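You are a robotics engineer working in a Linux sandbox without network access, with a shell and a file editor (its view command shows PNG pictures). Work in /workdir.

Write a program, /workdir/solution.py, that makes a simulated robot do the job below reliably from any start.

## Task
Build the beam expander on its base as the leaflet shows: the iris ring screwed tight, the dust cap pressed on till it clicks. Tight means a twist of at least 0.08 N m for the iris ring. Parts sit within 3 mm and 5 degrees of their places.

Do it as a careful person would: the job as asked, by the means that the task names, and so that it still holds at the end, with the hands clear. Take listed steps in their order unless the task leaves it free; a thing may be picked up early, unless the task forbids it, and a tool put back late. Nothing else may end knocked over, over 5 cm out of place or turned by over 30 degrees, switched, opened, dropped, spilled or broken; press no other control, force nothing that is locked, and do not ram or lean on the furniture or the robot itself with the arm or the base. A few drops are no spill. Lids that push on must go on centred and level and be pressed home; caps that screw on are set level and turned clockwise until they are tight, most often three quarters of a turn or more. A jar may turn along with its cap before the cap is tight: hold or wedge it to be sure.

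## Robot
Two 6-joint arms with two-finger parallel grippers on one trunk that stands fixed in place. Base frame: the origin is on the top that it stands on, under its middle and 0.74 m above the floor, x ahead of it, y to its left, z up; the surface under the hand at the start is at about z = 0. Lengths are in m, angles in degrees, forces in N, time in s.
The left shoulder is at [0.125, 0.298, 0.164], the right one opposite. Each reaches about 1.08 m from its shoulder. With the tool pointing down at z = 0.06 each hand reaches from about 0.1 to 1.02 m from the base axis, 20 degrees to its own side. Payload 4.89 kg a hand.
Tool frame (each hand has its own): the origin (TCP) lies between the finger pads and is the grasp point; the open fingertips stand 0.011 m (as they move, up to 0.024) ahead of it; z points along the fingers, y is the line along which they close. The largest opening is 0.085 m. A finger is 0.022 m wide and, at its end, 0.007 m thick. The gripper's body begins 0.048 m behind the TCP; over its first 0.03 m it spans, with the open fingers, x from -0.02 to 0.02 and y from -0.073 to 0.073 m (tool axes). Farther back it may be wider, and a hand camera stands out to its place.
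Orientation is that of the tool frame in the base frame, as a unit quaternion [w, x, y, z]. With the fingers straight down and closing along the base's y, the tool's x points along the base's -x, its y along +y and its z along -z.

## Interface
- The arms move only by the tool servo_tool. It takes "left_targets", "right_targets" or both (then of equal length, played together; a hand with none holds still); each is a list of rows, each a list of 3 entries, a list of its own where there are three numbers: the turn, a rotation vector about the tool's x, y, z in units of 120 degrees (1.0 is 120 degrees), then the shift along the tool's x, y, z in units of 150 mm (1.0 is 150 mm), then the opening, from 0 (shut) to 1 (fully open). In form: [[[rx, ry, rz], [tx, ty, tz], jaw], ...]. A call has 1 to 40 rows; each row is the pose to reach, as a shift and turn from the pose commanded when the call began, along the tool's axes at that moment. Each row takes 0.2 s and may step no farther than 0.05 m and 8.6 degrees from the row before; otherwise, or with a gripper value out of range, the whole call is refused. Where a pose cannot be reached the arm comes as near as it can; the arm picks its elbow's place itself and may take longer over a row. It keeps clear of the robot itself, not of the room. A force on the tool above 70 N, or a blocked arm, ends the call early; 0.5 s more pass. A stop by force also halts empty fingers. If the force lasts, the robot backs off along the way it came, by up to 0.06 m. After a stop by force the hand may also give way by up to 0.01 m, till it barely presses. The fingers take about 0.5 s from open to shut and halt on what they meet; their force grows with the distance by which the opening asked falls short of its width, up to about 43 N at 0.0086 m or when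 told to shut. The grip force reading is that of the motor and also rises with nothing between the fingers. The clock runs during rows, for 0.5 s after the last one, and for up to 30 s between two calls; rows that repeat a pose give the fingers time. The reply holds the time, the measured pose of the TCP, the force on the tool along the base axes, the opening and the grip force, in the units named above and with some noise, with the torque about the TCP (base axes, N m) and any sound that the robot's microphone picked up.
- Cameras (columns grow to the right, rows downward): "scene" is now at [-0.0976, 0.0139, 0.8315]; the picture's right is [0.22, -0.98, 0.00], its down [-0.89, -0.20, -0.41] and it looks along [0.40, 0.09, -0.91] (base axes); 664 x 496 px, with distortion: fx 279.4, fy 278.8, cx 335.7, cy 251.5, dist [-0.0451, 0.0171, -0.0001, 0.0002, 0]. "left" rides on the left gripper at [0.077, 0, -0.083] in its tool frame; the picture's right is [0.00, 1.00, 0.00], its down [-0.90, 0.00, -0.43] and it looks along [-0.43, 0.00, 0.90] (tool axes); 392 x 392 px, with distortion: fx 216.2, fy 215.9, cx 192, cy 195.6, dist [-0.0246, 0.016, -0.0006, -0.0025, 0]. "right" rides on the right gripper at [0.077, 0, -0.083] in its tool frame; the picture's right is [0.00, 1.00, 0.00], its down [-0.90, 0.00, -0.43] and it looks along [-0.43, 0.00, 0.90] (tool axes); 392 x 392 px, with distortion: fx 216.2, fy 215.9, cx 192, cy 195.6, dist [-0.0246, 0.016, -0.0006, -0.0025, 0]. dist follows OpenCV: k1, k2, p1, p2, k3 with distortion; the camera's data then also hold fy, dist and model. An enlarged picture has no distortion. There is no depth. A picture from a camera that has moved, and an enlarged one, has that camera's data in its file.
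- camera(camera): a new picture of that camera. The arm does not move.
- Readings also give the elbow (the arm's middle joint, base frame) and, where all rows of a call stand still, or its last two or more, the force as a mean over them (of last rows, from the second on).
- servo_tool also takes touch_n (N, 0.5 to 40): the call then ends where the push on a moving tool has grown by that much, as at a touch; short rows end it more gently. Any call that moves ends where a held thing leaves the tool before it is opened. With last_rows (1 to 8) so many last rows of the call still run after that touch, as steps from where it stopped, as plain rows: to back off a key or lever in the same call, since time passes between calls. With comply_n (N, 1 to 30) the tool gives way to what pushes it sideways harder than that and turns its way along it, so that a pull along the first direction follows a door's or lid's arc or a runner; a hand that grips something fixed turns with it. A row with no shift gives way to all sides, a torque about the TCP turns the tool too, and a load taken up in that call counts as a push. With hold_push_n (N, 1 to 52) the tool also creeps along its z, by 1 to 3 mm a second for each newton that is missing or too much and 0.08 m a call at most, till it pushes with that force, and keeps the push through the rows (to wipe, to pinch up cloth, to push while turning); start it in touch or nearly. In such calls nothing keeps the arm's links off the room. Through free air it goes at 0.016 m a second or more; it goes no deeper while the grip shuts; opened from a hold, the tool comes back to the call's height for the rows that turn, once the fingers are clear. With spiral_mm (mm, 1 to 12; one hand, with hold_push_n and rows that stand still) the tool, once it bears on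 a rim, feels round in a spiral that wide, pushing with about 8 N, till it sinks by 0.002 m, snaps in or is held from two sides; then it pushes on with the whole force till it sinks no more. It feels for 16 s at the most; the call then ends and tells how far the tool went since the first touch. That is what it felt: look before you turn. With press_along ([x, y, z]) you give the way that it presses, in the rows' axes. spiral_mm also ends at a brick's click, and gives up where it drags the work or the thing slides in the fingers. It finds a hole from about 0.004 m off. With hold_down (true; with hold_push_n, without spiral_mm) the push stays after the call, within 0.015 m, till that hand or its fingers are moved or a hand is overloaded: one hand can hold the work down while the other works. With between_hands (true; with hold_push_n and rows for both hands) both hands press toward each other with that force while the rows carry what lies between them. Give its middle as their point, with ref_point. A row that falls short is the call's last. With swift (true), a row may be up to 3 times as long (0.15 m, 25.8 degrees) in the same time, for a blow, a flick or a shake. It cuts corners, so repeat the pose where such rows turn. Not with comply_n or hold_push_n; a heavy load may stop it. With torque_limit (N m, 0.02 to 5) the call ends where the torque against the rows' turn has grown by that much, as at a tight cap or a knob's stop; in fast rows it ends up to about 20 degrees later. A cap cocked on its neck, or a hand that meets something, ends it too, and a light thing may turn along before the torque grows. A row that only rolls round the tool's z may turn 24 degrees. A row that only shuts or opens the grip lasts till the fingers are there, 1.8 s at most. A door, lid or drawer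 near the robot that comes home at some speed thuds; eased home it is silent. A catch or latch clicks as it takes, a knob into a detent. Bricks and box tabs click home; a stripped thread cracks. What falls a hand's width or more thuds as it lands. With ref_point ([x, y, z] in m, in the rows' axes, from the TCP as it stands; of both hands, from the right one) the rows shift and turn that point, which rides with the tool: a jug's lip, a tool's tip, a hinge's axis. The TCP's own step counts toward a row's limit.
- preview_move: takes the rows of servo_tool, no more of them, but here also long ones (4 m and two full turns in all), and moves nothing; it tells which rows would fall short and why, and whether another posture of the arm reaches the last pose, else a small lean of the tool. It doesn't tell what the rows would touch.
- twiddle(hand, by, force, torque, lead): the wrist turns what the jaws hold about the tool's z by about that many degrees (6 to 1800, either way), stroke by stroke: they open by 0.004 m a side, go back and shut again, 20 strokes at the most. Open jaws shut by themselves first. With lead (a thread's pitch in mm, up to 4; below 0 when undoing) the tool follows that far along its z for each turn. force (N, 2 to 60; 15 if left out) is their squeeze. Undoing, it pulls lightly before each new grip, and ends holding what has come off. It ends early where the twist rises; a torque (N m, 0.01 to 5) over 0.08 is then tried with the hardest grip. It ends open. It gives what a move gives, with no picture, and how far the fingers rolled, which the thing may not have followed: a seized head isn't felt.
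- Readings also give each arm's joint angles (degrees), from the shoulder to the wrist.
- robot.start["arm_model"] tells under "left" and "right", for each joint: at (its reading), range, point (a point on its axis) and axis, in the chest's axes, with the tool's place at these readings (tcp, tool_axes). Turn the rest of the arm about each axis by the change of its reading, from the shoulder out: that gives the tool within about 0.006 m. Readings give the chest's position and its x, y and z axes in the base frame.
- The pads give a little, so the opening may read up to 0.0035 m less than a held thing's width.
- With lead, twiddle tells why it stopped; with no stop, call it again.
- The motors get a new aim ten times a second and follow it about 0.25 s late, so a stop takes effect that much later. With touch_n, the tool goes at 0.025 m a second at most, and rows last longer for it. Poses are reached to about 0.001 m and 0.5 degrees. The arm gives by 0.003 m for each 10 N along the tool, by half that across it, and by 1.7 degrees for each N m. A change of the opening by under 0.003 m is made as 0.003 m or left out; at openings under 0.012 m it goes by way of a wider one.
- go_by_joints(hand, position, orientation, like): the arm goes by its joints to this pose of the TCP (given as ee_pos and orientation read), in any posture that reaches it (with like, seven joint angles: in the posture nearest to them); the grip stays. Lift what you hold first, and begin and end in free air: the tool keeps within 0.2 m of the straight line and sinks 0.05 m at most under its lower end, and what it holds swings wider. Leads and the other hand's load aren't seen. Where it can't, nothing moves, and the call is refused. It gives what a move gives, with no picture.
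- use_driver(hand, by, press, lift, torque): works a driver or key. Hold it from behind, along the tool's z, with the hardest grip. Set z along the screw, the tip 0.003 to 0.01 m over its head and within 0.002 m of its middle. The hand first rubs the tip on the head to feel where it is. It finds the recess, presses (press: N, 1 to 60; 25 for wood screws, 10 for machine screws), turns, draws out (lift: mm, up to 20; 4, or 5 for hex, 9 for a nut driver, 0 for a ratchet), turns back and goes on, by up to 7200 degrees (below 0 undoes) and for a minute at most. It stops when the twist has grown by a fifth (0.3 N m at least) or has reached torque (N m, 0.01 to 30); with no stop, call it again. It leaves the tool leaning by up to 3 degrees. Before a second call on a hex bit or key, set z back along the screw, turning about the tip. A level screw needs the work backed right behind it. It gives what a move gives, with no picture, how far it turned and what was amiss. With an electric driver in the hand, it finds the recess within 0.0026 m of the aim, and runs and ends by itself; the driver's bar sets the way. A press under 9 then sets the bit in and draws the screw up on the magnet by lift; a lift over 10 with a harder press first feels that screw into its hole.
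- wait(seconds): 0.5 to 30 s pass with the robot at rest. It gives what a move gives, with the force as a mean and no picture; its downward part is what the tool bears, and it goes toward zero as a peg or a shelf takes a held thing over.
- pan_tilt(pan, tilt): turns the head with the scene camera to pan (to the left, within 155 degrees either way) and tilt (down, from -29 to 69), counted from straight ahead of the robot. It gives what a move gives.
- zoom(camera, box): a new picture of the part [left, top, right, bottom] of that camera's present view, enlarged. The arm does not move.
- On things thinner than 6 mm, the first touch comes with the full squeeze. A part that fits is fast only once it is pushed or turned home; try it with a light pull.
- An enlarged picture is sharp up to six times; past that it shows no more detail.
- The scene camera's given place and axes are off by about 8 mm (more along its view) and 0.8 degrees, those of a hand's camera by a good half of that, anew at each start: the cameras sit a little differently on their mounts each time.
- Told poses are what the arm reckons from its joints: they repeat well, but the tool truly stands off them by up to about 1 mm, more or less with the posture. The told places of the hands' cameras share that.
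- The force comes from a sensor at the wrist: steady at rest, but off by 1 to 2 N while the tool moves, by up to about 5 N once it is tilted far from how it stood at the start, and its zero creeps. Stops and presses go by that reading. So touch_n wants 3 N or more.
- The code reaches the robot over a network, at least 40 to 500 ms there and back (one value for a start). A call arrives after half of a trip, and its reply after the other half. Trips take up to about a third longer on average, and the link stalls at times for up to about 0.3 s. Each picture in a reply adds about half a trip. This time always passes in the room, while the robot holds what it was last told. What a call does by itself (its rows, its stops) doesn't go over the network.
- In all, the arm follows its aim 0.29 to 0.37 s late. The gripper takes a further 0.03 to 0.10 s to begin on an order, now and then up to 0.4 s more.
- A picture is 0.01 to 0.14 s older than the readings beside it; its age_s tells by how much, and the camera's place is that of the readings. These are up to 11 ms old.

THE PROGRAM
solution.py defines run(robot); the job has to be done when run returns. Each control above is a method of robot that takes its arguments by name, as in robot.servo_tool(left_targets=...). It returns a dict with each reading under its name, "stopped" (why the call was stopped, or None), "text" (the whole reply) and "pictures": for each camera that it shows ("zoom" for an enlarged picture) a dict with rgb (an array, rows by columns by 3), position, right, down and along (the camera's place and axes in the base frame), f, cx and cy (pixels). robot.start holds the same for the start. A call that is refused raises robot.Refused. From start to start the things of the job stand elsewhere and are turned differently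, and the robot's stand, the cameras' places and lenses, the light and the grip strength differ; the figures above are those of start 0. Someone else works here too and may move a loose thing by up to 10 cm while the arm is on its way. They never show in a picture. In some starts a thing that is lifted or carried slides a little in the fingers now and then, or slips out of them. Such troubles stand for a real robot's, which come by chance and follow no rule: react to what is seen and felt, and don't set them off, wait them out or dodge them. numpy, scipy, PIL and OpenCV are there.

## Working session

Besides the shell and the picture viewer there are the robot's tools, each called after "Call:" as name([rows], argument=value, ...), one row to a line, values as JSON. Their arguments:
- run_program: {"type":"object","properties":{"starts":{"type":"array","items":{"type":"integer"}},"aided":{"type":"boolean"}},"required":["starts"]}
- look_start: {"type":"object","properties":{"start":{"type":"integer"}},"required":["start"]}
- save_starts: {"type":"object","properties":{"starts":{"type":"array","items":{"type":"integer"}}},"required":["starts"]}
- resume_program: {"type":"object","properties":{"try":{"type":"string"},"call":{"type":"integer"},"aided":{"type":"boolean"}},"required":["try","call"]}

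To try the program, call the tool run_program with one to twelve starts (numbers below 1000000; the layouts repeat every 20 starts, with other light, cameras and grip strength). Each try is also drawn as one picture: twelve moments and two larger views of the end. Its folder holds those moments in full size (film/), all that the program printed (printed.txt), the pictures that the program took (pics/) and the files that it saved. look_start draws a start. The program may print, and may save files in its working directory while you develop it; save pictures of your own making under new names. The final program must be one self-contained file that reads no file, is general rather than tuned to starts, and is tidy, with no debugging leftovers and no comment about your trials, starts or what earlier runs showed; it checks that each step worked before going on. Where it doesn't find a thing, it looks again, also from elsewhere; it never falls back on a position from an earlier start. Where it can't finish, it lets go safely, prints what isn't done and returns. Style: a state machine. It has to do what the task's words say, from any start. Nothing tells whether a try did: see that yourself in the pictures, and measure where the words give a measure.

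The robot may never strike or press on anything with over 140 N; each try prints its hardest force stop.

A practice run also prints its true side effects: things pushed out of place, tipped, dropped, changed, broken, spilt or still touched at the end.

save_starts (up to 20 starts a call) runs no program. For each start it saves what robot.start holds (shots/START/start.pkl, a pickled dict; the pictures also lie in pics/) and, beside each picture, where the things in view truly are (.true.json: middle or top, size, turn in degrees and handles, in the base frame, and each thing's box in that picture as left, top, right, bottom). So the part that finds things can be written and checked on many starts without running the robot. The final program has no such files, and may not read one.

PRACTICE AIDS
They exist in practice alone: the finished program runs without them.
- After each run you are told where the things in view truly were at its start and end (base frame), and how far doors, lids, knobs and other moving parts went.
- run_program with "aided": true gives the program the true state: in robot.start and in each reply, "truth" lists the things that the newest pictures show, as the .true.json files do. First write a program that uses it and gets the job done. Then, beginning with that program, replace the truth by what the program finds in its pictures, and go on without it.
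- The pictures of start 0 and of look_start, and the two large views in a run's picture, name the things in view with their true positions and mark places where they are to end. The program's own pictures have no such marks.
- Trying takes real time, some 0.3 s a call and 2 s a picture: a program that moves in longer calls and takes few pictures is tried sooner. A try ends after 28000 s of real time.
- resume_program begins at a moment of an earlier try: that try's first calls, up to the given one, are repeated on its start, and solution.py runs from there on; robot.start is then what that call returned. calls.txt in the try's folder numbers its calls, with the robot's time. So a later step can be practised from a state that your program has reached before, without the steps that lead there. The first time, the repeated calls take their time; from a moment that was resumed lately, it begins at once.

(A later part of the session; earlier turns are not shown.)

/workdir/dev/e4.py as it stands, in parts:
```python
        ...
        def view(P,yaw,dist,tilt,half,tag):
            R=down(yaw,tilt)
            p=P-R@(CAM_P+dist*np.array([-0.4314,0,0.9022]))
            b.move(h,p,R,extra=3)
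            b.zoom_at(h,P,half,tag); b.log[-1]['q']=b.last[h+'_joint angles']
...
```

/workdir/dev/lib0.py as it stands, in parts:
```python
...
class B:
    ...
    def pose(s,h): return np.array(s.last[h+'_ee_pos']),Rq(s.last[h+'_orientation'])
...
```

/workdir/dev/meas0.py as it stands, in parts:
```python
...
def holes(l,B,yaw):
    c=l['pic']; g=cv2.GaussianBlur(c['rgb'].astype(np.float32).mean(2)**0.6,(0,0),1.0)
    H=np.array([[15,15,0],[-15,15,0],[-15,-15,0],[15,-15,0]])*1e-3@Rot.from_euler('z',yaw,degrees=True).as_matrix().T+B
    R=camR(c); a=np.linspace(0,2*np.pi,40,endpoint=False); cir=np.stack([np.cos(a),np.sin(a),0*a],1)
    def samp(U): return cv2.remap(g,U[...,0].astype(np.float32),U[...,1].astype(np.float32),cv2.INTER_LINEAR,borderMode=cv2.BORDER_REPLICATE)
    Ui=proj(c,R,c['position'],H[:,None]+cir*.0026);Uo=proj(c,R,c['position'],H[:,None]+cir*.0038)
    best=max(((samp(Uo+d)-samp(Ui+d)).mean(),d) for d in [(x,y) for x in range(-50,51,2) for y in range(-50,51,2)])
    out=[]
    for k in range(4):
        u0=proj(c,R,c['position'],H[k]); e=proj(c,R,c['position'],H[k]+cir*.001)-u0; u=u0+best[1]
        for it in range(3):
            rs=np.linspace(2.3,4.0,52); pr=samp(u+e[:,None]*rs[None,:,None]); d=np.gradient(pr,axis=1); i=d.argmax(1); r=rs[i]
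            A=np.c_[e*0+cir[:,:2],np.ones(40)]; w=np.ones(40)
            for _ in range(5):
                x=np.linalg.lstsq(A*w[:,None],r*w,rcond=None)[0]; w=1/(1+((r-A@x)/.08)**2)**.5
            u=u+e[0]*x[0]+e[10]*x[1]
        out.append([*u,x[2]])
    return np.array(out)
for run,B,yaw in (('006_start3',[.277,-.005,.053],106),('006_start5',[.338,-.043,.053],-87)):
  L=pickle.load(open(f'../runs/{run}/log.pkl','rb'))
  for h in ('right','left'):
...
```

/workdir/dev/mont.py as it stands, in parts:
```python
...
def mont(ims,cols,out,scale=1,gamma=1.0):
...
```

View /workdir/pics/a.png

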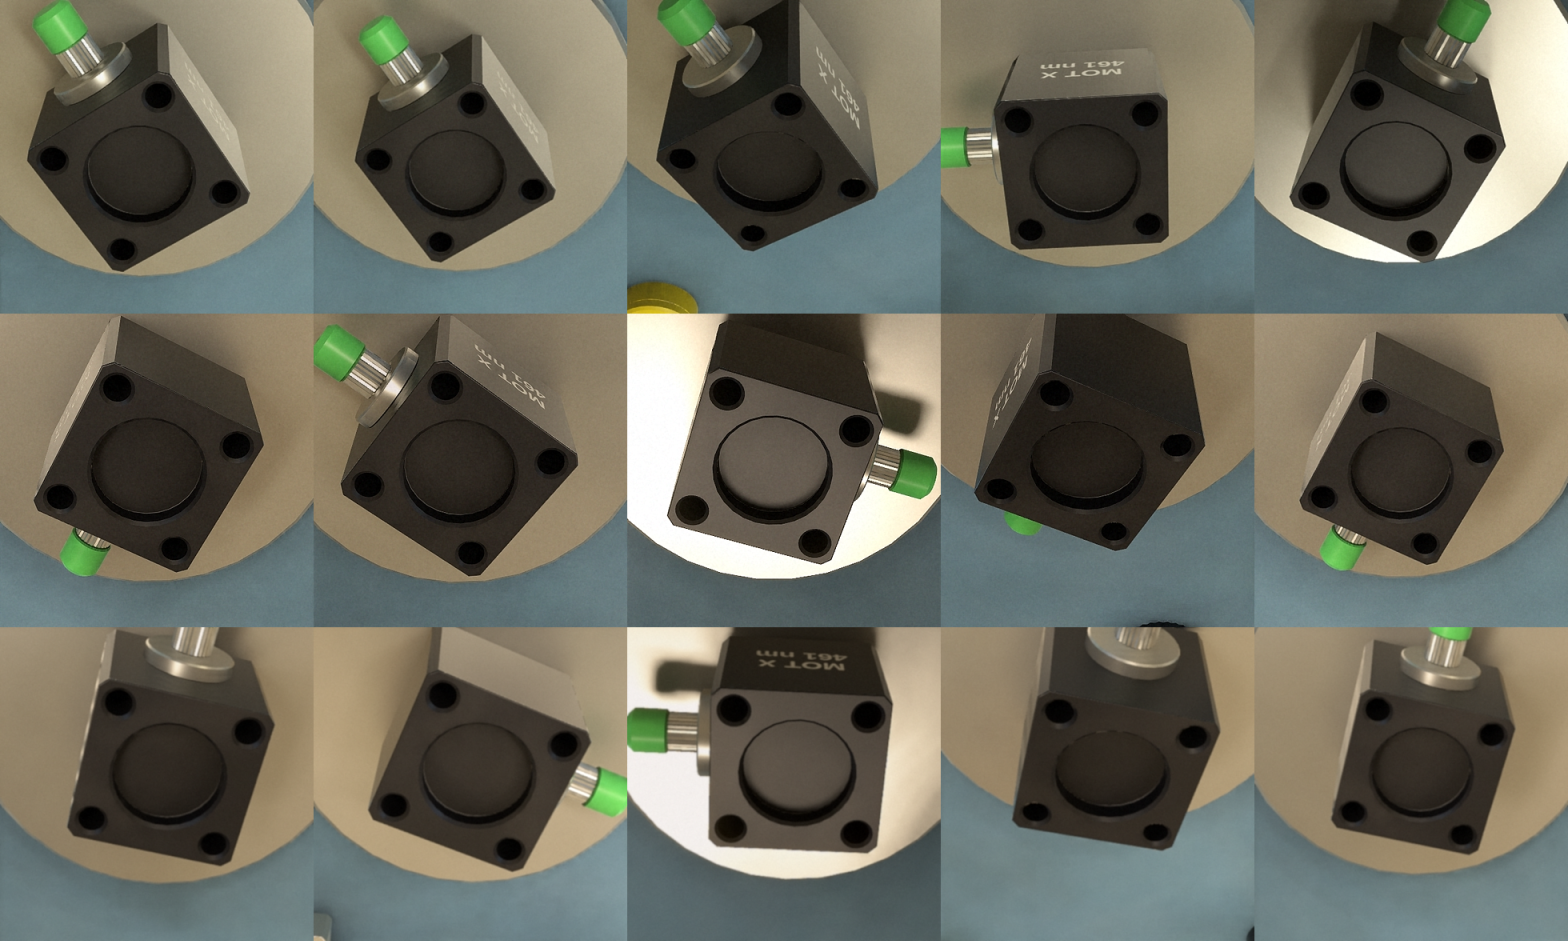

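```bash
cd /workdir/dev && cat > p00_head.py <<'EOF'
"""Build the beam expander that the leaflet shows.

Lengths are in mm and angles in degrees; poses are 4x4 matrices in the base frame.
The head camera finds the parts roughly.  Each hand camera is calibrated on the base,
and then measures, by fitting the parts' edges, a part on the table, the same part
in the fingers and the place where it goes.  Touch tells when a part is home.
"""
import itertools
from dataclasses import dataclass, field

import cv2
import numpy as np
from scipy import ndimage
from scipy.spatial.transform import Rotation
EOF
cat > p10_geom.py <<'EOF'


# ---------------------------------------------------------------- geometry

X, Y, Z = np.eye(3)


def rot(axis, degrees):
    return Rotation.from_rotvec(np.multiply(axis, degrees), degrees=True).as_matrix()


def rotvec(R):
    return Rotation.from_matrix(R).as_rotvec(degrees=True)


def frame(p=(0, 0, 0), R=np.eye(3)):
    T = np.eye(4)
    T[:3, :3], T[:3, 3] = R, p
    return T


def upright(p, yaw=0.0):
    return frame(p, rot(Z, yaw))


def inverse(T):
    return frame(-T[:3, :3].T @ T[:3, 3], T[:3, :3].T)


def apply(T, points):
    return np.asarray(points, float) @ T[:3, :3].T + T[:3, 3]


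def shifted(T, step):
    return frame(T[:3, 3] + step, T[:3, :3])


def nudged(T, twist, pivot=(0, 0, 0)):
    """T moved along and turned about its own axes; twist is shift, then turn about pivot."""
    R = rot(twist[3:], 1)
    return T @ frame(twist[:3] + pivot - R @ pivot, R)


def unit(v):
    return v / np.maximum(np.linalg.norm(v, axis=-1, keepdims=True), 1e-9)


def wrap(angle, period=360.0):
    return (angle + period / 2) % period - period / 2


def heading(v):
    return np.degrees(np.arctan2(v[1], v[0]))


def yaw_of(T):
    return heading(T[:3, 0])


def lean_of(T):
    return np.degrees(np.arccos(np.clip(T[2, 2], -1, 1)))


def apart(A, B):
    """Level distance between two poses."""
    return np.linalg.norm(A[:2, 3] - B[:2, 3])


def turn_onto(a, b):
    """The smallest rotation that takes direction a to direction b."""
    return Rotation.align_vectors([b], [a])[0].as_matrix()


def pointing_down(p, yaw, tilt=0.0):
    """A tool pose.  At yaw 0 the camera looks along +x; tilt turns its view towards the nadir."""
    return frame(p, rot(Z, yaw) @ np.diag([-1.0, 1.0, -1.0]) @ rot(Y, tilt))


def tool_yaw(T):
    return heading(T[:3, 1]) - 90
EOF
cat > p20_shapes.py <<'EOF'


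# ---------------------------------------------------------------- part shapes

class Shape:
    """A part as solids less bores, with its edges.  It stands on z = 0, centred on the z axis."""

    def __init__(self, width, height):
        self.width, self.height = width, height
        self.solids, self.bores, self.walls = [], [], []
        self.points, self.tangents = np.zeros((0, 3)), np.zeros((0, 3))
        self.groups = np.zeros(0, int)

    def _edge(self, points, tangents):
        self.points = np.vstack([self.points, points])
        self.tangents = np.vstack([self.tangents, np.broadcast_to(tangents, points.shape)])
        self.groups = np.r_[self.groups, np.full(len(points), self.groups.max(initial=-1) + 1)]

    def _line(self, a, b):
        count = int(np.linalg.norm(b - a) / 1.5)
        self._edge(a + np.outer((np.arange(count) + 0.5) / count, b - a), unit(b - a))

    def turned(self, profile, at=(0, 0), bore=False, edges=None):
        """Add or bore out a body of revolution; profile lists (z, radius), edges those that show."""
        zs, rs = np.array(profile, float).T

        def inside(P):
            return np.hypot(P[..., 0] - at[0], P[..., 1] - at[1]) < np.interp(P[..., 2], zs, rs, 0, 0)

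        (self.bores if bore else self.solids).append(inside)
        for z, r in profile if edges is None else [profile[i] for i in edges]:
            a = np.linspace(0, 2 * np.pi, int(np.clip(4 * r, 20, 80)), endpoint=False)
            radial = np.c_[np.cos(a), np.sin(a), 0 * a]
            self._edge(radial * r + [*at, z], np.cross(Z, radial))
        if not bore:
            self.walls += [(np.array(at, float), r0, z0, z1)
                           for (z0, r0), (z1, r1) in zip(profile, profile[1:]) if r0 == r1]
        return self

    def squared(self, half, corner, z0, z1):
        """Add a square block with bevelled corners."""
        def inside(P):
            x, y = np.abs(P[..., 0]), np.abs(P[..., 1])
            return (np.maximum(x, y) < half) & (x + y < 2 * half - corner) & (P[..., 2] > z0) & (P[..., 2] < z1)

        self.solids.append(inside)
        for R in (rot(Z, a) for a in (0, 90, 180, 270)):
            ends = [R @ [half, s * (half - corner), 0] for s in (-1, 1)]
            for z in (z0, z1):
                self._line(ends[0] + z * Z, ends[1] + z * Z)
            for end in ends:
                self._line(end + z0 * Z, end + z1 * Z)
        return self

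    def inside(self, P):
        found = np.any([solid(P) for solid in self.solids], axis=0)
        if self.bores and found.any():
            found[found] = ~np.any([bore(P[found]) for bore in self.bores], axis=0)
        return found

    def hides(self, points, eye):
        """Which points, given like eye in this shape's frame, the shape hides from eye."""
        rays = unit(eye - points)
        low = np.array([-self.width / 2, -self.width / 2, 0])
        with np.errstate(divide="ignore", invalid="ignore"):
            ends = np.array([low - points, self.height * Z - low - points]) / rays
        near, far = np.maximum(ends.min(0).max(1), 0.35), ends.max(0).min(1)
        hit = far > near
        steps = near[hit, None] + (far - near)[hit, None] * np.linspace(0, 1, 40) ** 1.5
        hit[hit] = self.inside(points[hit, None] + steps[..., None] * rays[hit, None]).any(1)
        return hit

    def outline(self, eye):
        """Points, tangents and group numbers of the edges and round walls' outlines that eye sees."""
        points, tangents, groups = [self.points], [self.tangents], [self.groups]
        for k, (at, r, z0, z1) in enumerate(self.walls):
            away = np.linalg.norm(eye[:2] - at)
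            if away > 1.2 * r:
                zs = np.linspace(z0, z1, int(np.clip((z1 - z0) / 1.5, 2, 40)) + 2)[1:-1]
                for side in (-1, 1):
                    a = np.radians(heading(eye[:2] - at)) + side * np.arccos(r / away)
                    points.append(np.outer(zs, Z) + [*(at + r * np.array([np.cos(a), np.sin(a)])), 0])
                    tangents.append(np.tile(Z, (len(zs), 1)))
                    groups.append(np.full(len(zs), -1 - k))
        points, tangents, groups = np.vstack(points), np.vstack(tangents), np.concatenate(groups)
        seen = ~self.hides(points, eye)
        return points[seen], tangents[seen], groups[seen]


ROD_HOLES = [(15, 15), (-15, 15), (-15, -15), (15, -15)]


def base_shape():
    shape = Shape(110, 54).turned([(0, 55), (9, 55), (10, 54)], edges=[]).squared(20.3, 1.5, 10, 54)
    shape.walls = []
    for at in ROD_HOLES:
        shape.turned([(26, 3.2), (53, 3.2), (54, 4.2)], at, bore=True, edges=[1, 2])
    return shape.turned([(49, 13), (53, 13), (54, 14)], bore=True)


def plate_shape(end_plate):
    shape = Shape(40.6, 19.7 if end_plate else 12.7).squared(20.3, 1.5, 0, 12.7)
    for at in ROD_HOLES:
        shape.turned([(0, 3.3), (11.7, 3.3), (12.7, 4.2)], at, bore=True, edges=[1, 2])
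    if end_plate:
        shape.turned([(12.7, 13), (18.7, 13), (19.7, 12)])
        return shape.turned([(0, 10), (19.7, 10)], bore=True)
    return shape.turned([(0, 10), (7.7, 10), (7.7, 13), (11.7, 13), (12.7, 14)], bore=True)


def cell_shape():
    shape = Shape(25.4, 14).turned([(0, 12.2), (0.5, 12.7), (13.2, 12.7), (14, 12)], edges=[1, 2, 3])
    return shape.turned([(11, 9.5), (14, 9.5)], bore=True, edges=[1])


def tube_shape(height):
    shape = Shape(30.5, height).turned([(0, 15.25), (height, 15.25)])
    return shape.turned([(0, 13.3), (height, 13.3)], bore=True)


def iris_shape():
    shape = Shape(34, 21).turned([(0, 16.6), (14, 16.6)], edges=[])
    shape.turned([(14, 13), (20, 13), (21, 12)], edges=[0, 1, 2])
    return shape.turned([(0, 3.7), (19.5, 3.7), (19.5, 10.3), (21, 10.3)], bore=True, edges=[1, 3])


def cap_shape():
    return Shape(32, 13).turned([(0, 16), (12, 16), (13, 15)])


def rod_shape():
    return Shape(6, 125).turned([(0, 2.2), (0.8, 3), (124.2, 3), (125, 2.2)], edges=[1, 2, 3])
EOF
cat > p30_vision.py <<'EOF'


# ---------------------------------------------------------------- pictures and edge fitting

CAMERA_MOUNT = frame((77, 0, -82.7), np.array([Y, [-0.9026, 0, -0.4305], [-0.4305, 0, 0.9026]]).T)
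CAMERA_MOUNT[:3, :3] = Rotation.from_matrix(CAMERA_MOUNT[:3, :3]).as_matrix()


def camera_pose(picture):
    axes = np.array([picture["right"], picture["down"], picture["along"]]).T
    return frame(1000 * np.array(picture["position"]), Rotation.from_matrix(axes).as_matrix())


class View:
    """An enlarged picture (a pinhole camera) with the true pose of its camera."""

    def __init__(self, picture, camera, tool=None):
        self.rgb, self.camera, self.tool = picture["rgb"], camera, tool
        self.f, self.centre = picture["f"], np.array([picture["cx"], picture["cy"]])
        self.size = np.array(self.rgb.shape[1::-1])
        self.lifted = 255 * (self.rgb.astype(np.float32) / 255 + 0.01) ** 0.6
        self._slopes = {}

    def project(self, points):
        q = (points - self.camera[:3, 3]) @ self.camera[:3, :3]
        return self.centre + self.f * q[..., :2] / np.maximum(q[..., 2:], 1)

    def rays(self, pixels):
        d = (np.asarray(pixels, float) - self.centre) / self.f
        return unit(np.concatenate([d, np.ones_like(d[..., :1])], -1) @ self.camera[:3, :3].T)

    def at_height(self, pixels, z):
        d = self.rays(pixels)
        return self.camera[:3, 3] + d * (z - self.camera[2, 3]) / d[..., 2:]

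    def scale(self, point):
        """Pixels per mm at a point."""
        return self.f / ((point - self.camera[:3, 3]) @ self.camera[:3, 2])

    def holds(self, pixels, margin=3):
        return np.all((pixels > margin) & (pixels < self.size - 1 - margin), axis=-1)

    def sample(self, image, pixels):
        flat = pixels.reshape(-1, 2).astype(np.float32)
        rows = np.vstack([flat, np.zeros((-len(flat) % 1024, 2), np.float32)]).reshape(-1, 1024, 2)
        values = cv2.remap(image, rows, None, cv2.INTER_LINEAR)
        return values.reshape(-1, *image.shape[2:])[:len(flat)].reshape(pixels.shape[:-1] + image.shape[2:])

    def contrast(self, pixels, normals, blur):
        """How much of an edge runs across the normals at these pixels, from 0 to 1."""
        if blur not in self._slopes:
            smooth = cv2.GaussianBlur(self.lifted, (0, 0), blur)
            gx, gy = (cv2.Sobel(smooth, cv2.CV_32F, *order, scale=1 / 8) for order in ((1, 0), (0, 1)))
            tensor = np.dstack([(gx * gx).mean(2), (gx * gy).mean(2), (gy * gy).mean(2)])
            grain = np.sqrt(np.percentile(tensor[..., 0] + tensor[..., 2], 30))
            self._slopes[blur] = tensor, 3 * grain + 2 / blur
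        tensor, soft = self._slopes[blur]
        t = self.sample(tensor, pixels)
        nx, ny = normals[..., 0], normals[..., 1]
        across = t[..., 0] * nx * nx + 2 * t[..., 1] * nx * ny + t[..., 2] * ny * ny
        along = t[..., 0] + t[..., 2] - across
        slope = np.sqrt(np.maximum(across - 2 * along, 0))
        return slope / (slope + soft)


@dataclass
class Edges:
    """The edge points of a shape that a view shows, in the shape's frame."""
    view: View
    points: np.ndarray
    tangents: np.ndarray
    groups: np.ndarray

    def pixels(self, T):
        return self.view.project(apply(T, self.points))

    def normals(self, T):
        step = unit(self.view.project(apply(T, self.points + 0.1 * self.tangents)) - self.pixels(T))
        return np.c_[-step[:, 1], step[:, 0]]

    def find(self, T, reach):
        """For each point: the offset (px) of the nearest clear edge in the picture, its weight, the normal."""
        normals = self.normals(T)
        blur = 1.0 if reach < 4 else 1.6
        offsets = np.arange(-np.ceil(2.2 * reach), np.ceil(2.2 * reach) + 0.1, 0.5)
        line = self.pixels(T)[:, None] + offsets[:, None] * normals[:, None]
        side = (normals[:, ::-1] * [1, -1])[:, None]
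        profile = np.mean([self.view.contrast(line + s * side, normals[:, None], blur) for s in (-1.5, 0, 1.5)], 0)
        before, here, after = profile[:, :-2], profile[:, 1:-1], profile[:, 2:]
        peaks = offsets[1:-1] + 0.25 * (after - before) / np.maximum(2 * here - before - after, 1e-6)
        worth = np.where((here > before) & (here >= after), here ** 2 * np.exp(-0.5 * (peaks / reach) ** 2), 0)
        best = (np.arange(len(worth)), worth.argmax(1))
        return np.where(worth[best] > 0, peaks[best], 0), worth[best], normals


def visible_edges(view, shape, T, screens=()):
    """screens are (shape, pose) pairs that may stand between the camera and the shape."""
    eye = view.camera[:3, 3]
    points, tangents, groups = shape.outline(apply(inverse(T), eye))
    world = apply(T, points)
    seen = view.holds(view.project(world))
    for screen, S in screens:
        seen[seen] = ~screen.hides(apply(inverse(S), world[seen]), apply(inverse(S), eye))
    return Edges(view, points[seen], tangents[seen], groups[seen])


@dataclass
class Fit:
    pose: np.ndarray
    score: float = 0.0


def edge_score(edges, T):
    """The share of the points that lie on an edge of the picture."""
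    if len(edges.points) < 12:
        return 0.0
    offsets, weights, _ = edges.find(T, 1.5)
    return float(np.mean((np.abs(offsets) < 1.3) * np.minimum(weights / 0.2, 1)))


def refine(views, shape, T, spread, screens=(), pivot=None, prior=None, reaches=(6, 4, 3, 2, 1.5, 1.2)):
    """Pull pose T onto the pictures' edges.

    spread is how far the pose may be from prior along and about its own axes (0 holds one fixed).
    """
    pivot = shape.height * Z if pivot is None else np.array(pivot, float)
    prior = T if prior is None else prior
    spread = np.array(spread, float)
    free = np.flatnonzero(spread)
    for k, reach in enumerate(reaches):
        if k % 3 == 0:
            sets = [visible_edges(view, shape, T, screens) for view in views]
            if sum(len(edges.points) for edges in sets) < 12:
                return Fit(T)
            sets = [edges for edges in sets if len(edges.points)]
        for _ in range(2):
            gap = inverse(prior) @ T
            drift = np.r_[apply(gap, pivot) - pivot, rotvec(gap[:3, :3])][free]
            normal_matrix, pull = np.diag(spread[free] ** -2), -drift / spread[free] ** 2
            for edges in sets:
                offsets, weights, normals = edges.find(T, reach)
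                here = edges.pixels(T)
                J = np.array([((edges.pixels(nudged(T, 0.01 * np.eye(6)[i], pivot)) - here) * normals).sum(1)
                              for i in free]).T / 0.01
                normal_matrix += J.T @ (J * weights[:, None]) / 4
                pull += J.T @ (offsets * weights) / 4
            twist = np.zeros(6)
            twist[free] = np.linalg.solve(normal_matrix, pull)
            T = nudged(T, twist, pivot)
    counts = [len(edges.points) for edges in sets]
    return Fit(T, np.average([edge_score(edges, T) for edges in sets], weights=counts))


def search(view, shape, guesses, span, screens=(), keep=3):
    """The best few poses among the guesses, each slid by up to span in its own x and y."""
    found = []
    for T in guesses:
        edges = visible_edges(view, shape, T, screens)
        if len(edges.points) < 12:
            continue
        pick = slice(None, None, 1 + len(edges.points) // 160)
        here, normals = edges.pixels(T)[pick], edges.normals(T)[pick]
        slides = np.array([edges.pixels(nudged(T, step))[pick] - here for step in np.eye(6)[:2]])
        step = 3 / view.scale(T[:3, 3])
        ticks = step * np.arange(-np.ceil(span / step), np.ceil(span / step) + 1)
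        grid = np.stack(np.meshgrid(ticks, ticks, indexing="ij"), -1)
        scores = view.contrast(here + np.tensordot(grid, slides, 1), normals, 1.6).mean(-1)
        for i, j in np.argwhere(scores == ndimage.maximum_filter(scores, 3)):
            found.append((scores[i, j], T, grid[i, j]))
    found.sort(key=lambda entry: -entry[0])
    return [T @ frame((*slide, 0)) for _, T, slide in found[:keep]]


def locate(view, shape, guesses, span, spread, screens=(), pivot=None):
    """Search near the guesses, refine the best poses and return the one that fits best."""
    fits = [refine([view], shape, T, spread, screens, pivot) for T in search(view, shape, guesses, span, screens)]
    return max(fits, key=lambda fit: fit.score, default=Fit(guesses[0]))
EOF
cat > dbg.py <<'EOF'
import cv2, numpy as np
def overlay(view, items, scale=2, gamma=0.6):
    im=(255*(view.rgb/255.)**gamma).astype(np.uint8)
    im=cv2.resize(im,None,fx=scale,fy=scale,interpolation=cv2.INTER_CUBIC)
    for e,T in items:
        if not len(e.points): continue
        off,w,n=e.find(T,1.5)
        for u,o,ww in zip(e.pixels(T),off,w):
            ok=abs(o)<1.3 and ww>.1
            u=(u+.5)*scale-.5
            cv2.circle(im,(int(u[0]*8),int(u[1]*8)),8,(0,255,0) if ok else (255,0,0),-1,cv2.LINE_AA,3)
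    return im
EOF
cat > t1.py <<'EOF'
import pickle,time
exec(''.join(open(f).read() for f in ('p00_head.py','p10_geom.py','p20_shapes.py','p30_vision.py')))
from dbg import *; from mont import *
np.set_printoptions(suppress=True,precision=2,linewidth=150)
L=pickle.load(open('../runs/003_start3/log.pkl','rb'))
D=frame((2.25,-2.7,7.4),rot(np.array([.11,-.35,.1]),1))
S={'base':(base_shape(),106),'silver end plate':(plate_shape(1),-148),'long lens tube':(tube_shape(30),0),'iris ring':(iris_shape(),0),'dust cap':(cap_shape(),0),'blue cage plate':(plate_shape(0),-37),'purple lens cell':(cell_shape(),0),'short lens tube':(tube_shape(15),0)}
ims=[]
for l in [L[0],L[5]]+L[7:19]:
    v=View(l['pic'],camera_pose(l['pic'])@D); sh,yaw=S[l['tag']]
    t=time.time()
    f=locate(v,sh,[upright([*(l['P'][:2]*1e3),0],yaw)],6,[5,5,.3,0,0,3])
    print(l['tag'],f.pose[:3,3],round(yaw_of(f.pose),1),round(f.score,2),round(time.time()-t,2))
    ims.append(overlay(v,[(visible_edges(v,sh,f.pose),f.pose)],scale=1.3))
mont(ims[:6],3,'../pics/a.png'); mont(ims[6:],4,'../pics/b.png',scale=.85)
EOF
python3 t1.py
```

```text
base [278.14  -6.62  -0.86] 106.2 0.64 0.14
base [277.72  -6.54  -0.58] 106.3 0.59 0.12
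silver end plate [393.04  -0.21   0.  ] -148.0 0.62 0.12
silver end plate [392.86  -0.18  -0.03] -147.9 0.63 0.12
long lens tube [402.46 -82.63  -0.42] 0.0 0.48 0.06
long lens tube [402.65 -82.62  -0.53] -1.0 0.66 0.07
iris ring [ 347.58 -162.74    0.36] -0.0 0.94 0.06
iris ring [ 346.95 -162.94    0.19] 0.0 0.86 0.07
dust cap [ 292.17 -166.51   -0.85] 0.0 0.95 0.06
dust cap [ 292.61 -166.09   -0.66] 0.0 0.91 0.06
blue cage plate [ 270.09 -318.92   -0.31] -36.7 0.6 0.12
blue cage plate [ 269.97 -318.98   -0.51] -36.8 0.62 0.13
purple lens cell [ 189.32 -242.99   -0.08] 0.0 1.0 0.06
purple lens cell [ 189.22 -242.99   -0.22] 0.0 0.93 0.06
```

View /workdir/pics/a.png

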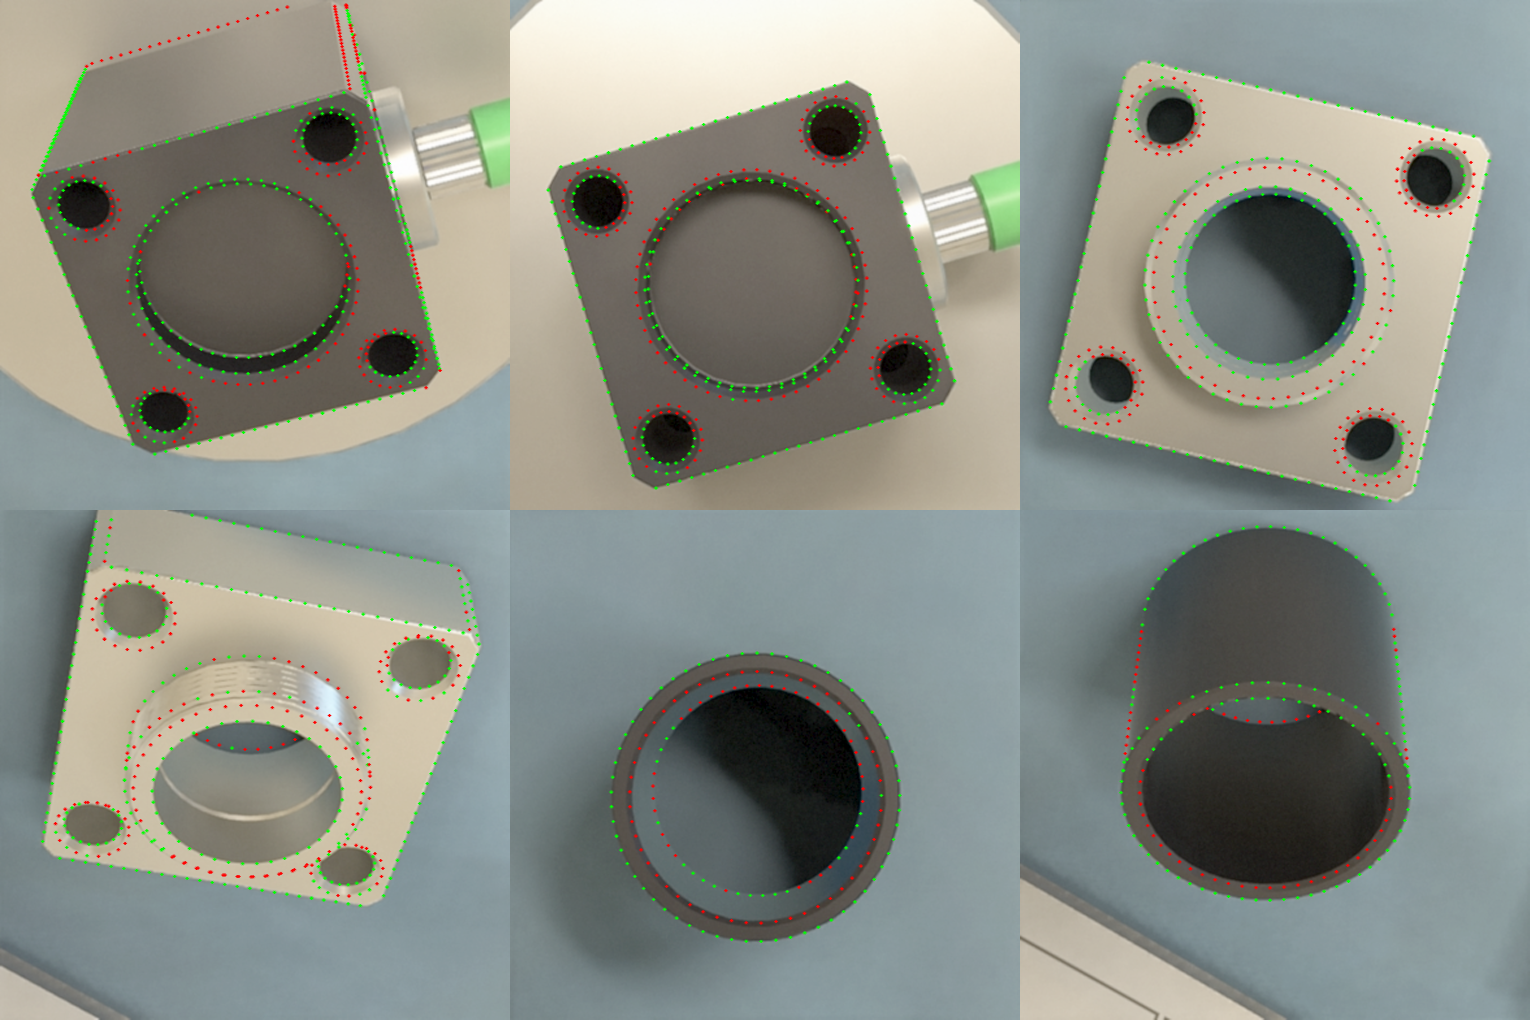

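```bash
cd /workdir/dev && cat > t2.py <<'EOF'
exec(open('t1.py').read().split('ims=[]')[0])
def rz(name,vs,ats,rr,zr):
    rs=np.arange(*rr,.05); zs=np.arange(*zr,.1); a=np.linspace(0,2*np.pi,72,endpoint=False); rad=np.c_[np.cos(a),np.sin(a),0*a]
    M=np.zeros((len(rs),len(zs)))
    for v,T in vs:
        for at in ats:
            P=rs[:,None,None,None]*rad+zs[None,:,None,None]*Z+[*at,0]
            u=v.project(apply(T,P)); t=unit(v.project(apply(T,P+.1*np.cross(Z,rad)))-u)
            M+=v.contrast(u,np.stack([-t[...,1],t[...,0]],-1),.8).mean(-1)/len(vs)/len(ats)
    pk=np.argwhere(M==ndimage.maximum_filter(M,(5,9)))
    pk=sorted(pk,key=lambda p:-M[tuple(p)])[:7]
    print(name,[(round(float(rs[i]),2),round(float(zs[j]),1),round(float(M[i,j]),2)) for i,j in pk])
G={}
for l in L[:19]:
    v=View(l['pic'],camera_pose(l['pic'])@D); sh,yaw=S[l['tag']]
    G.setdefault(l['tag'],[]).append((v,locate(v,sh,[upright([*(l['P'][:2]*1e3),0],yaw)],6,[5,5,.3,0,0,3]).pose))
O=[(0,0)]
rz('base holes',G['base'],ROD_HOLES,(2.5,5),(51,56)); rz('base pocket',G['base'],O,(12,15),(47,56)); rz('disc',G['base'],O,(52,57),(-1,14))
for n in ('silver end plate','blue cage plate'):
    rz(n+' holes',G[n],ROD_HOLES,(2.5,5),(10,14)); rz(n,G[n],O,(9,15),(-1,21))
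for n,h in (('long lens tube',30),('iris ring',21),('dust cap',13),('purple lens cell',14)): rz(n,G[n],O,(3,18),(h-9,h+2))
for n,h in (('base',54),('blue cage plate',12.7),('silver end plate',12.7)):
    hs=np.arange(19,21.5,.05); zs=np.arange(h-2,h+2,.1); M=np.zeros((len(hs),len(zs)))
    for v,T in G[n]:
        for a in (0,90,180,270):
            R=rot(Z,a); P=(hs[:,None,None,None]*X+zs[None,:,None,None]*Z+np.linspace(-17,17,30)[:,None]*Y)@R.T
            u=v.project(apply(T,P)); t=unit(v.project(apply(T,P+.1*R@Y))-u)
            M+=v.contrast(u,np.stack([-t[...,1],t[...,0]],-1),.8).mean(-1)/len(G[n])/4
    pk=sorted(np.argwhere(M==ndimage.maximum_filter(M,(5,9))),key=lambda p:-M[tuple(p)])[:3]
    print(n,'square',[(round(float(hs[i]),2),round(float(zs[j]),1),round(float(M[i,j]),2)) for i,j in pk])
EOF
python3 t2.py
```

```text
base holes [(3.1, 53.1, 0.78), (3.9, 54.2, 0.67)]
base pocket [(13.75, 53.9, 0.67), (13.0, 53.0, 0.64), (12.6, 50.0, 0.59), (12.45, 53.9, 0.5), (12.75, 55.9, 0.39), (12.85, 55.2, 0.39), (14.25, 47.0, 0.37)]
disc [(53.55, 13.9, 0.13), (54.95, 12.2, 0.13), (55.25, 11.7, 0.13), (55.55, -1.0, 0.04), (55.4, -0.8, 0.04), (54.95, -0.3, 0.04), (53.9, 0.8, 0.03)]
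silver end plate holes [(3.2, 11.9, 0.83), (3.9, 12.8, 0.6), (4.95, 13.9, 0.23), (4.95, 11.5, 0.16)]
silver end plate [(9.95, 19.7, 0.82), (9.15, 13.8, 0.62), (9.25, 12.8, 0.58), (10.5, 12.0, 0.57), (9.9, 1.1, 0.57), (10.55, 11.2, 0.56), (12.9, 19.3, 0.53)]
blue cage plate holes [(3.15, 12.1, 0.79), (3.9, 12.9, 0.62), (4.95, 11.2, 0.14)]
blue cage plate [(12.95, 11.7, 0.63), (10.0, 7.5, 0.62), (13.6, 12.8, 0.56), (9.6, 6.7, 0.53), (9.45, 8.5, 0.53), (12.45, 12.6, 0.51), (12.65, 14.2, 0.5)]
long lens tube [(15.25, 29.9, 0.75), (13.1, 29.6, 0.7), (15.55, 26.8, 0.56), (13.65, 30.4, 0.53), (13.85, 28.5, 0.53), (13.55, 31.8, 0.51), (15.05, 31.9, 0.49)]
iris ring [(3.7, 19.3, 0.91), (13.0, 19.9, 0.83), (10.4, 21.0, 0.78), (13.45, 15.0, 0.66), (13.3, 17.8, 0.66), (10.55, 18.9, 0.62), (12.0, 21.1, 0.58)]
dust cap [(15.95, 11.9, 0.84), (14.9, 12.9, 0.66), (16.25, 8.9, 0.64), (16.2, 9.5, 0.64), (15.6, 14.0, 0.57), (15.1, 10.6, 0.5), (16.7, 4.0, 0.49)]
purple lens cell [(9.5, 14.0, 0.71), (12.7, 13.1, 0.68), (11.95, 14.2, 0.61), (9.7, 11.2, 0.56), (9.2, 12.5, 0.56), (9.95, 7.1, 0.51), (12.45, 15.1, 0.49)]
base square [(20.3, 53.8, 0.83), (19.0, 55.9, 0.26)]
blue cage plate square [(20.3, 12.5, 0.68), (19.15, 10.7, 0.19), (19.0, 14.0, 0.17)]
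silver end plate square [(20.3, 12.6, 0.84), (21.3, 14.1, 0.21), (19.0, 10.7, 0.2)]
```

```bash
cd /workdir/dev && python3 - <<'EOF'
s=open('p20_shapes.py').read()
i=s.index('ROD_HOLES = ')
s=s[:i]+'''ROD_HOLES = [(15, 15), (-15, 15), (-15, -15), (15, -15)]


def base_shape():
    shape = Shape(110, 54).turned([(0, 55), (12, 55)], edges=[]).squared(20.3, 2, 12, 53.9)
    shape.walls = []
    for at in ROD_HOLES:
        shape.turned([(26, 3.12), (53.2, 3.12), (54, 3.9)], at, bore=True, edges=[1, 2])
    return shape.turned([(50, 12.8), (53.1, 12.95), (54, 13.75)], bore=True)


def plate_shape(end_plate):
    shape = Shape(40.6, 19.7 if end_plate else 12.7).squared(20.3, 1.5, 0, 12.6)
    for at in ROD_HOLES:
        shape.turned([(0, 3.18), (12, 3.18), (12.7, 3.9)], at, bore=True, edges=[1, 2])
    if end_plate:
        shape.turned([(12.6, 12.9), (19.2, 12.9), (19.7, 12.4)], edges=[1])
        return shape.turned([(0, 10), (19.7, 10)], bore=True)
    return shape.turned([(0, 10), (7.7, 10), (7.7, 12.95), (11.9, 12.95), (12.7, 13.7)], bore=True, edges=[0, 1, 3, 4])


def cell_shape():
    shape = Shape(25.4, 14).turned([(0, 12), (0.7, 12.7), (13.2, 12.7), (14, 12)], edges=[1, 2, 3])
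    return shape.turned([(11, 9.5), (14, 9.5)], bore=True, edges=[1])


def tube_shape(height):
    shape = Shape(30.5, height).turned([(0, 15.25), (height, 15.25)])
    return shape.turned([(0, 13.1), (height - 0.3, 13.1), (height, 13.4)], bore=True, edges=[0, 1])


def iris_shape():
    shape = Shape(34, 21).turned([(0, 16.6), (14, 16.6)], edges=[])
    shape.turned([(14, 13), (20, 13), (21, 12)], edges=[0, 1, 2])
    return shape.turned([(0, 3.7), (19.3, 3.7), (19.3, 10.4), (21, 10.4)], bore=True, edges=[1, 3])


def cap_shape():
    return Shape(32, 13).turned([(0, 16), (12, 16), (13, 15)])


def rod_shape():
    return Shape(6, 125).turned([(0, 2.2), (0.8, 3), (124.2, 3), (125, 2.2)], edges=[1, 2, 3])
'''
open('p20_shapes.py','w').write(s)
EOF
cat > t3.py <<'EOF'
import pickle,time
exec(''.join(open(f).read() for f in ('p00_head.py','p10_geom.py','p20_shapes.py','p30_vision.py')))
from scipy.optimize import least_squares
np.set_printoptions(suppress=True,precision=2,linewidth=170)
sh=base_shape()
for run,B,yaw in (('006_start3',[277,-5,0],106),('006_start5',[338,-43,0],-87)):
  L=pickle.load(open(f'../runs/{run}/log.pkl','rb'))
  for h in ('right','left'):
    V=[l for l in L if l['hand']==h and l['tag']!='small']
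    M=[]
    for l in V:
        v=View(l['pic'],camera_pose(l['pic']))
        f=locate(v,sh,[upright(B,yaw)],14,[5,5,8,1,1,3])
        f=refine([v],sh,f.pose,[5,5,8,1,1,3])
        e=visible_edges(v,sh,f.pose); o,w,n=e.find(f.pose,1.2)
        M.append((v,e.points,n,e.pixels(f.pose)+o[:,None]*n,w,l,f.score))
    print(run,h,'scores',np.array([m[-1] for m in M]))
    for mode in ('cam','tcp','tcpq'):
      for sub in (range(18),(0,1,3,7,8,9)):
        def cams(x):
            for v,P,n,u,w,l,_ in M:
                C=camera_pose(l['pic'])
                if mode=='tcp': C=frame(l['p']*1e3,C[:3,:3]@CAMERA_MOUNT[:3,:3].T)@CAMERA_MOUNT
                if mode=='tcpq': C=frame(l['p']*1e3,l['R'])@CAMERA_MOUNT
                yield nudged(C,x[4:])
        def res(x):
            T=upright(x[:3],x[3]); r=[]
            for k,(C,(v,P,n,u,w,l,_)) in enumerate(zip(cams(x),M)):
                v.camera=C
                if k in sub: r.append(((v.project(apply(T,P))-u)*n).sum(1)*np.sqrt(w)/v.scale(T[:3,3]+54*Z))
            return np.concatenate(r)
        s=least_squares(res,np.r_[B,yaw,np.zeros(6)],loss='soft_l1',f_scale=.15); res(s.x)
        T=upright(s.x[:3],s.x[3])
        d=np.array([refine([m[0]],sh,T,[2,2,2,0,0,2]).pose[:3,3]-T[:3,3] for m in M])
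        print('  ',mode,len(sub),s.x,'tool-frame cam',(nudged(CAMERA_MOUNT,s.x[4:]))[:3,3],'per-view sd',d.std(0))
EOF
python3 t3.py
```

```text
006_start3 right scores [0.86 0.79 0.8  0.86 0.86 0.87 0.82 0.95 0.73 0.82 0.84 0.77 0.85 0.85 0.81 0.82 0.94 0.8 ]
   cam 18 [277.7   -6.54  -0.47 106.27   2.21  -2.82   7.23   0.11  -0.34   0.11] tool-frame cam [ 76.43   2.21 -74.96] per-view sd [0.12 0.14 0.31]
   cam 6 [277.54  -6.49  -0.49 106.38   1.99  -2.64   7.19   0.2   -0.25   0.01] tool-frame cam [ 76.29   1.99 -75.08] per-view sd [0.12 0.14 0.33]
   tcp 18 [277.29  -5.68  -0.01 106.21   2.16  -2.53   6.98   0.13  -0.32   0.19] tool-frame cam [ 76.28   2.16 -75.31] per-view sd [0.12 0.1  0.22]
   tcp 6 [277.31  -5.67   0.   105.57   2.64  -2.18   6.89   0.25  -0.49   0.78] tool-frame cam [ 76.     2.64 -75.54] per-view sd [0.14 0.08 0.25]
   tcpq 18 [277.3   -5.72   0.34 106.18   2.3   -2.39   6.67   0.13  -0.37   0.25] tool-frame cam [ 76.29   2.3  -75.65] per-view sd [0.14 0.11 0.23]
   tcpq 6 [277.36  -5.71   0.37 105.37   2.91  -1.91   6.6    0.28  -0.6    0.99] tool-frame cam [ 75.89   2.91 -75.92] per-view sd [0.18 0.12 0.27]
006_start3 left scores [0.76 0.81 0.81 0.85 0.85 0.82 0.78 0.91 0.77 0.83 0.89 0.79 0.76 0.85 0.86 0.89 0.8  0.74]
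   cam 18 [277.51  -5.86  -0.55 106.72  -2.45   0.78  -0.66  -0.49   0.18   0.03] tool-frame cam [ 76.58  -2.45 -83.64] per-view sd [0.09 0.1  0.23]
   cam 6 [277.47  -5.86  -0.62 106.25  -2.07   0.51  -0.63  -0.57   0.05   0.44] tool-frame cam [ 76.81  -2.07 -83.49] per-view sd [0.11 0.14 0.22]
   tcp 18 [277.71  -5.23   0.63 106.99  -2.8    1.11  -1.52  -0.58   0.28  -0.24] tool-frame cam [ 76.65  -2.8  -84.55] per-view sd [0.08 0.17 0.24]
   tcp 6 [277.72  -5.23   0.56 106.85  -2.82   1.47  -1.56  -0.47   0.28  -0.14] tool-frame cam [ 76.35  -2.82 -84.74] per-view sd [0.09 0.18 0.26]
   tcpq 18 [277.76  -5.28   0.69 107.15  -2.76   1.36  -1.62  -0.5    0.28  -0.36] tool-frame cam [ 76.47  -2.76 -84.74] per-view sd [0.11 0.17 0.24]
   tcpq 6 [277.84  -5.27   0.61 107.14  -3.07   1.78  -1.63  -0.38   0.39  -0.35] tool-frame cam [ 76.1   -3.07 -84.94] per-view sd [0.12 0.17 0.27]
006_start5 right scores [0.88 0.81 0.81 0.89 0.82 0.87 0.87 0.96 0.8  0.76 0.89 0.78 0.88 0.9  0.8  0.87 0.91 0.84]
   cam 18 [338.06 -41.58  -0.92 -86.86   3.32  -2.4   -8.84   0.42   0.23  -0.37] tool-frame cam [ 82.98   3.32 -89.65] per-view sd [0.11 0.13 0.24]
   cam 6 [337.98 -41.61  -0.88 -87.26   3.3   -2.54  -8.96   0.39   0.25   0.04] tool-frame cam [ 83.15   3.3  -89.69] per-view sd [0.13 0.16 0.23]
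   tcp 18 [338.49 -42.51   0.36 -86.88   3.05  -2.23  -9.88   0.29   0.28  -0.38] tool-frame cam [ 83.26   3.05 -90.66] per-view sd [0.12 0.14 0.19]
   tcp 6 [338.65 -42.45   0.4  -86.75   3.03  -2.02  -9.75   0.31   0.27  -0.52] tool-frame cam [ 83.02   3.03 -90.63] per-view sd [0.2  0.16 0.2 ]
   tcpq 18 [338.56 -42.63   0.15 -86.84   2.83  -2.49  -9.66   0.23   0.35  -0.3 ] tool-frame cam [ 83.41   2.83 -90.35] per-view sd [0.14 0.15 0.18]
   tcpq 6 [338.81 -42.67   0.1  -86.65   2.56  -2.08  -9.48   0.32   0.38  -0.49] tool-frame cam [ 82.95   2.56 -90.36] per-view sd [0.24 0.18 0.2 ]
006_start5 left scores [0.9  0.84 0.84 0.91 0.84 0.76 0.87 0.93 0.81 0.79 0.89 0.84 0.87 0.87 0.87 0.86 0.92 0.74]
   cam 18 [338.25 -41.78  -0.71 -86.52   1.46   1.61   2.27   0.53   0.53  -0.61] tool-frame cam [ 74.57   1.46 -81.35] per-view sd [0.07 0.13 0.26]
   cam 6 [338.35 -41.88  -0.69 -86.72   1.21   2.33   2.23   0.7    0.61  -0.4 ] tool-frame cam [ 73.94   1.21 -81.69] per-view sd [0.13 0.16 0.28]
   tcp 18 [338.08 -42.56  -0.25 -86.66   1.4    2.26   1.93   0.62   0.5   -0.49] tool-frame cam [ 74.13   1.4  -81.93] per-view sd [0.1  0.08 0.21]
   tcp 6 [338.04 -42.43  -0.37 -87.29   2.01   2.58   1.97   0.75   0.32   0.11] tool-frame cam [ 73.83   2.01 -82.03] per-view sd [0.14 0.11 0.24]
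   tcpq 18 [338.13 -42.69  -0.34 -86.59   1.58   2.49   2.04   0.71   0.45  -0.48] tool-frame cam [ 73.87   1.58 -81.94] per-view sd [0.11 0.13 0.19]
   tcpq 6 [338.08 -42.54  -0.45 -87.44   2.26   2.64   2.04   0.79   0.24   0.3 ] tool-frame cam [ 73.74   2.26 -81.99] per-view sd [0.16 0.15 0.22]
```

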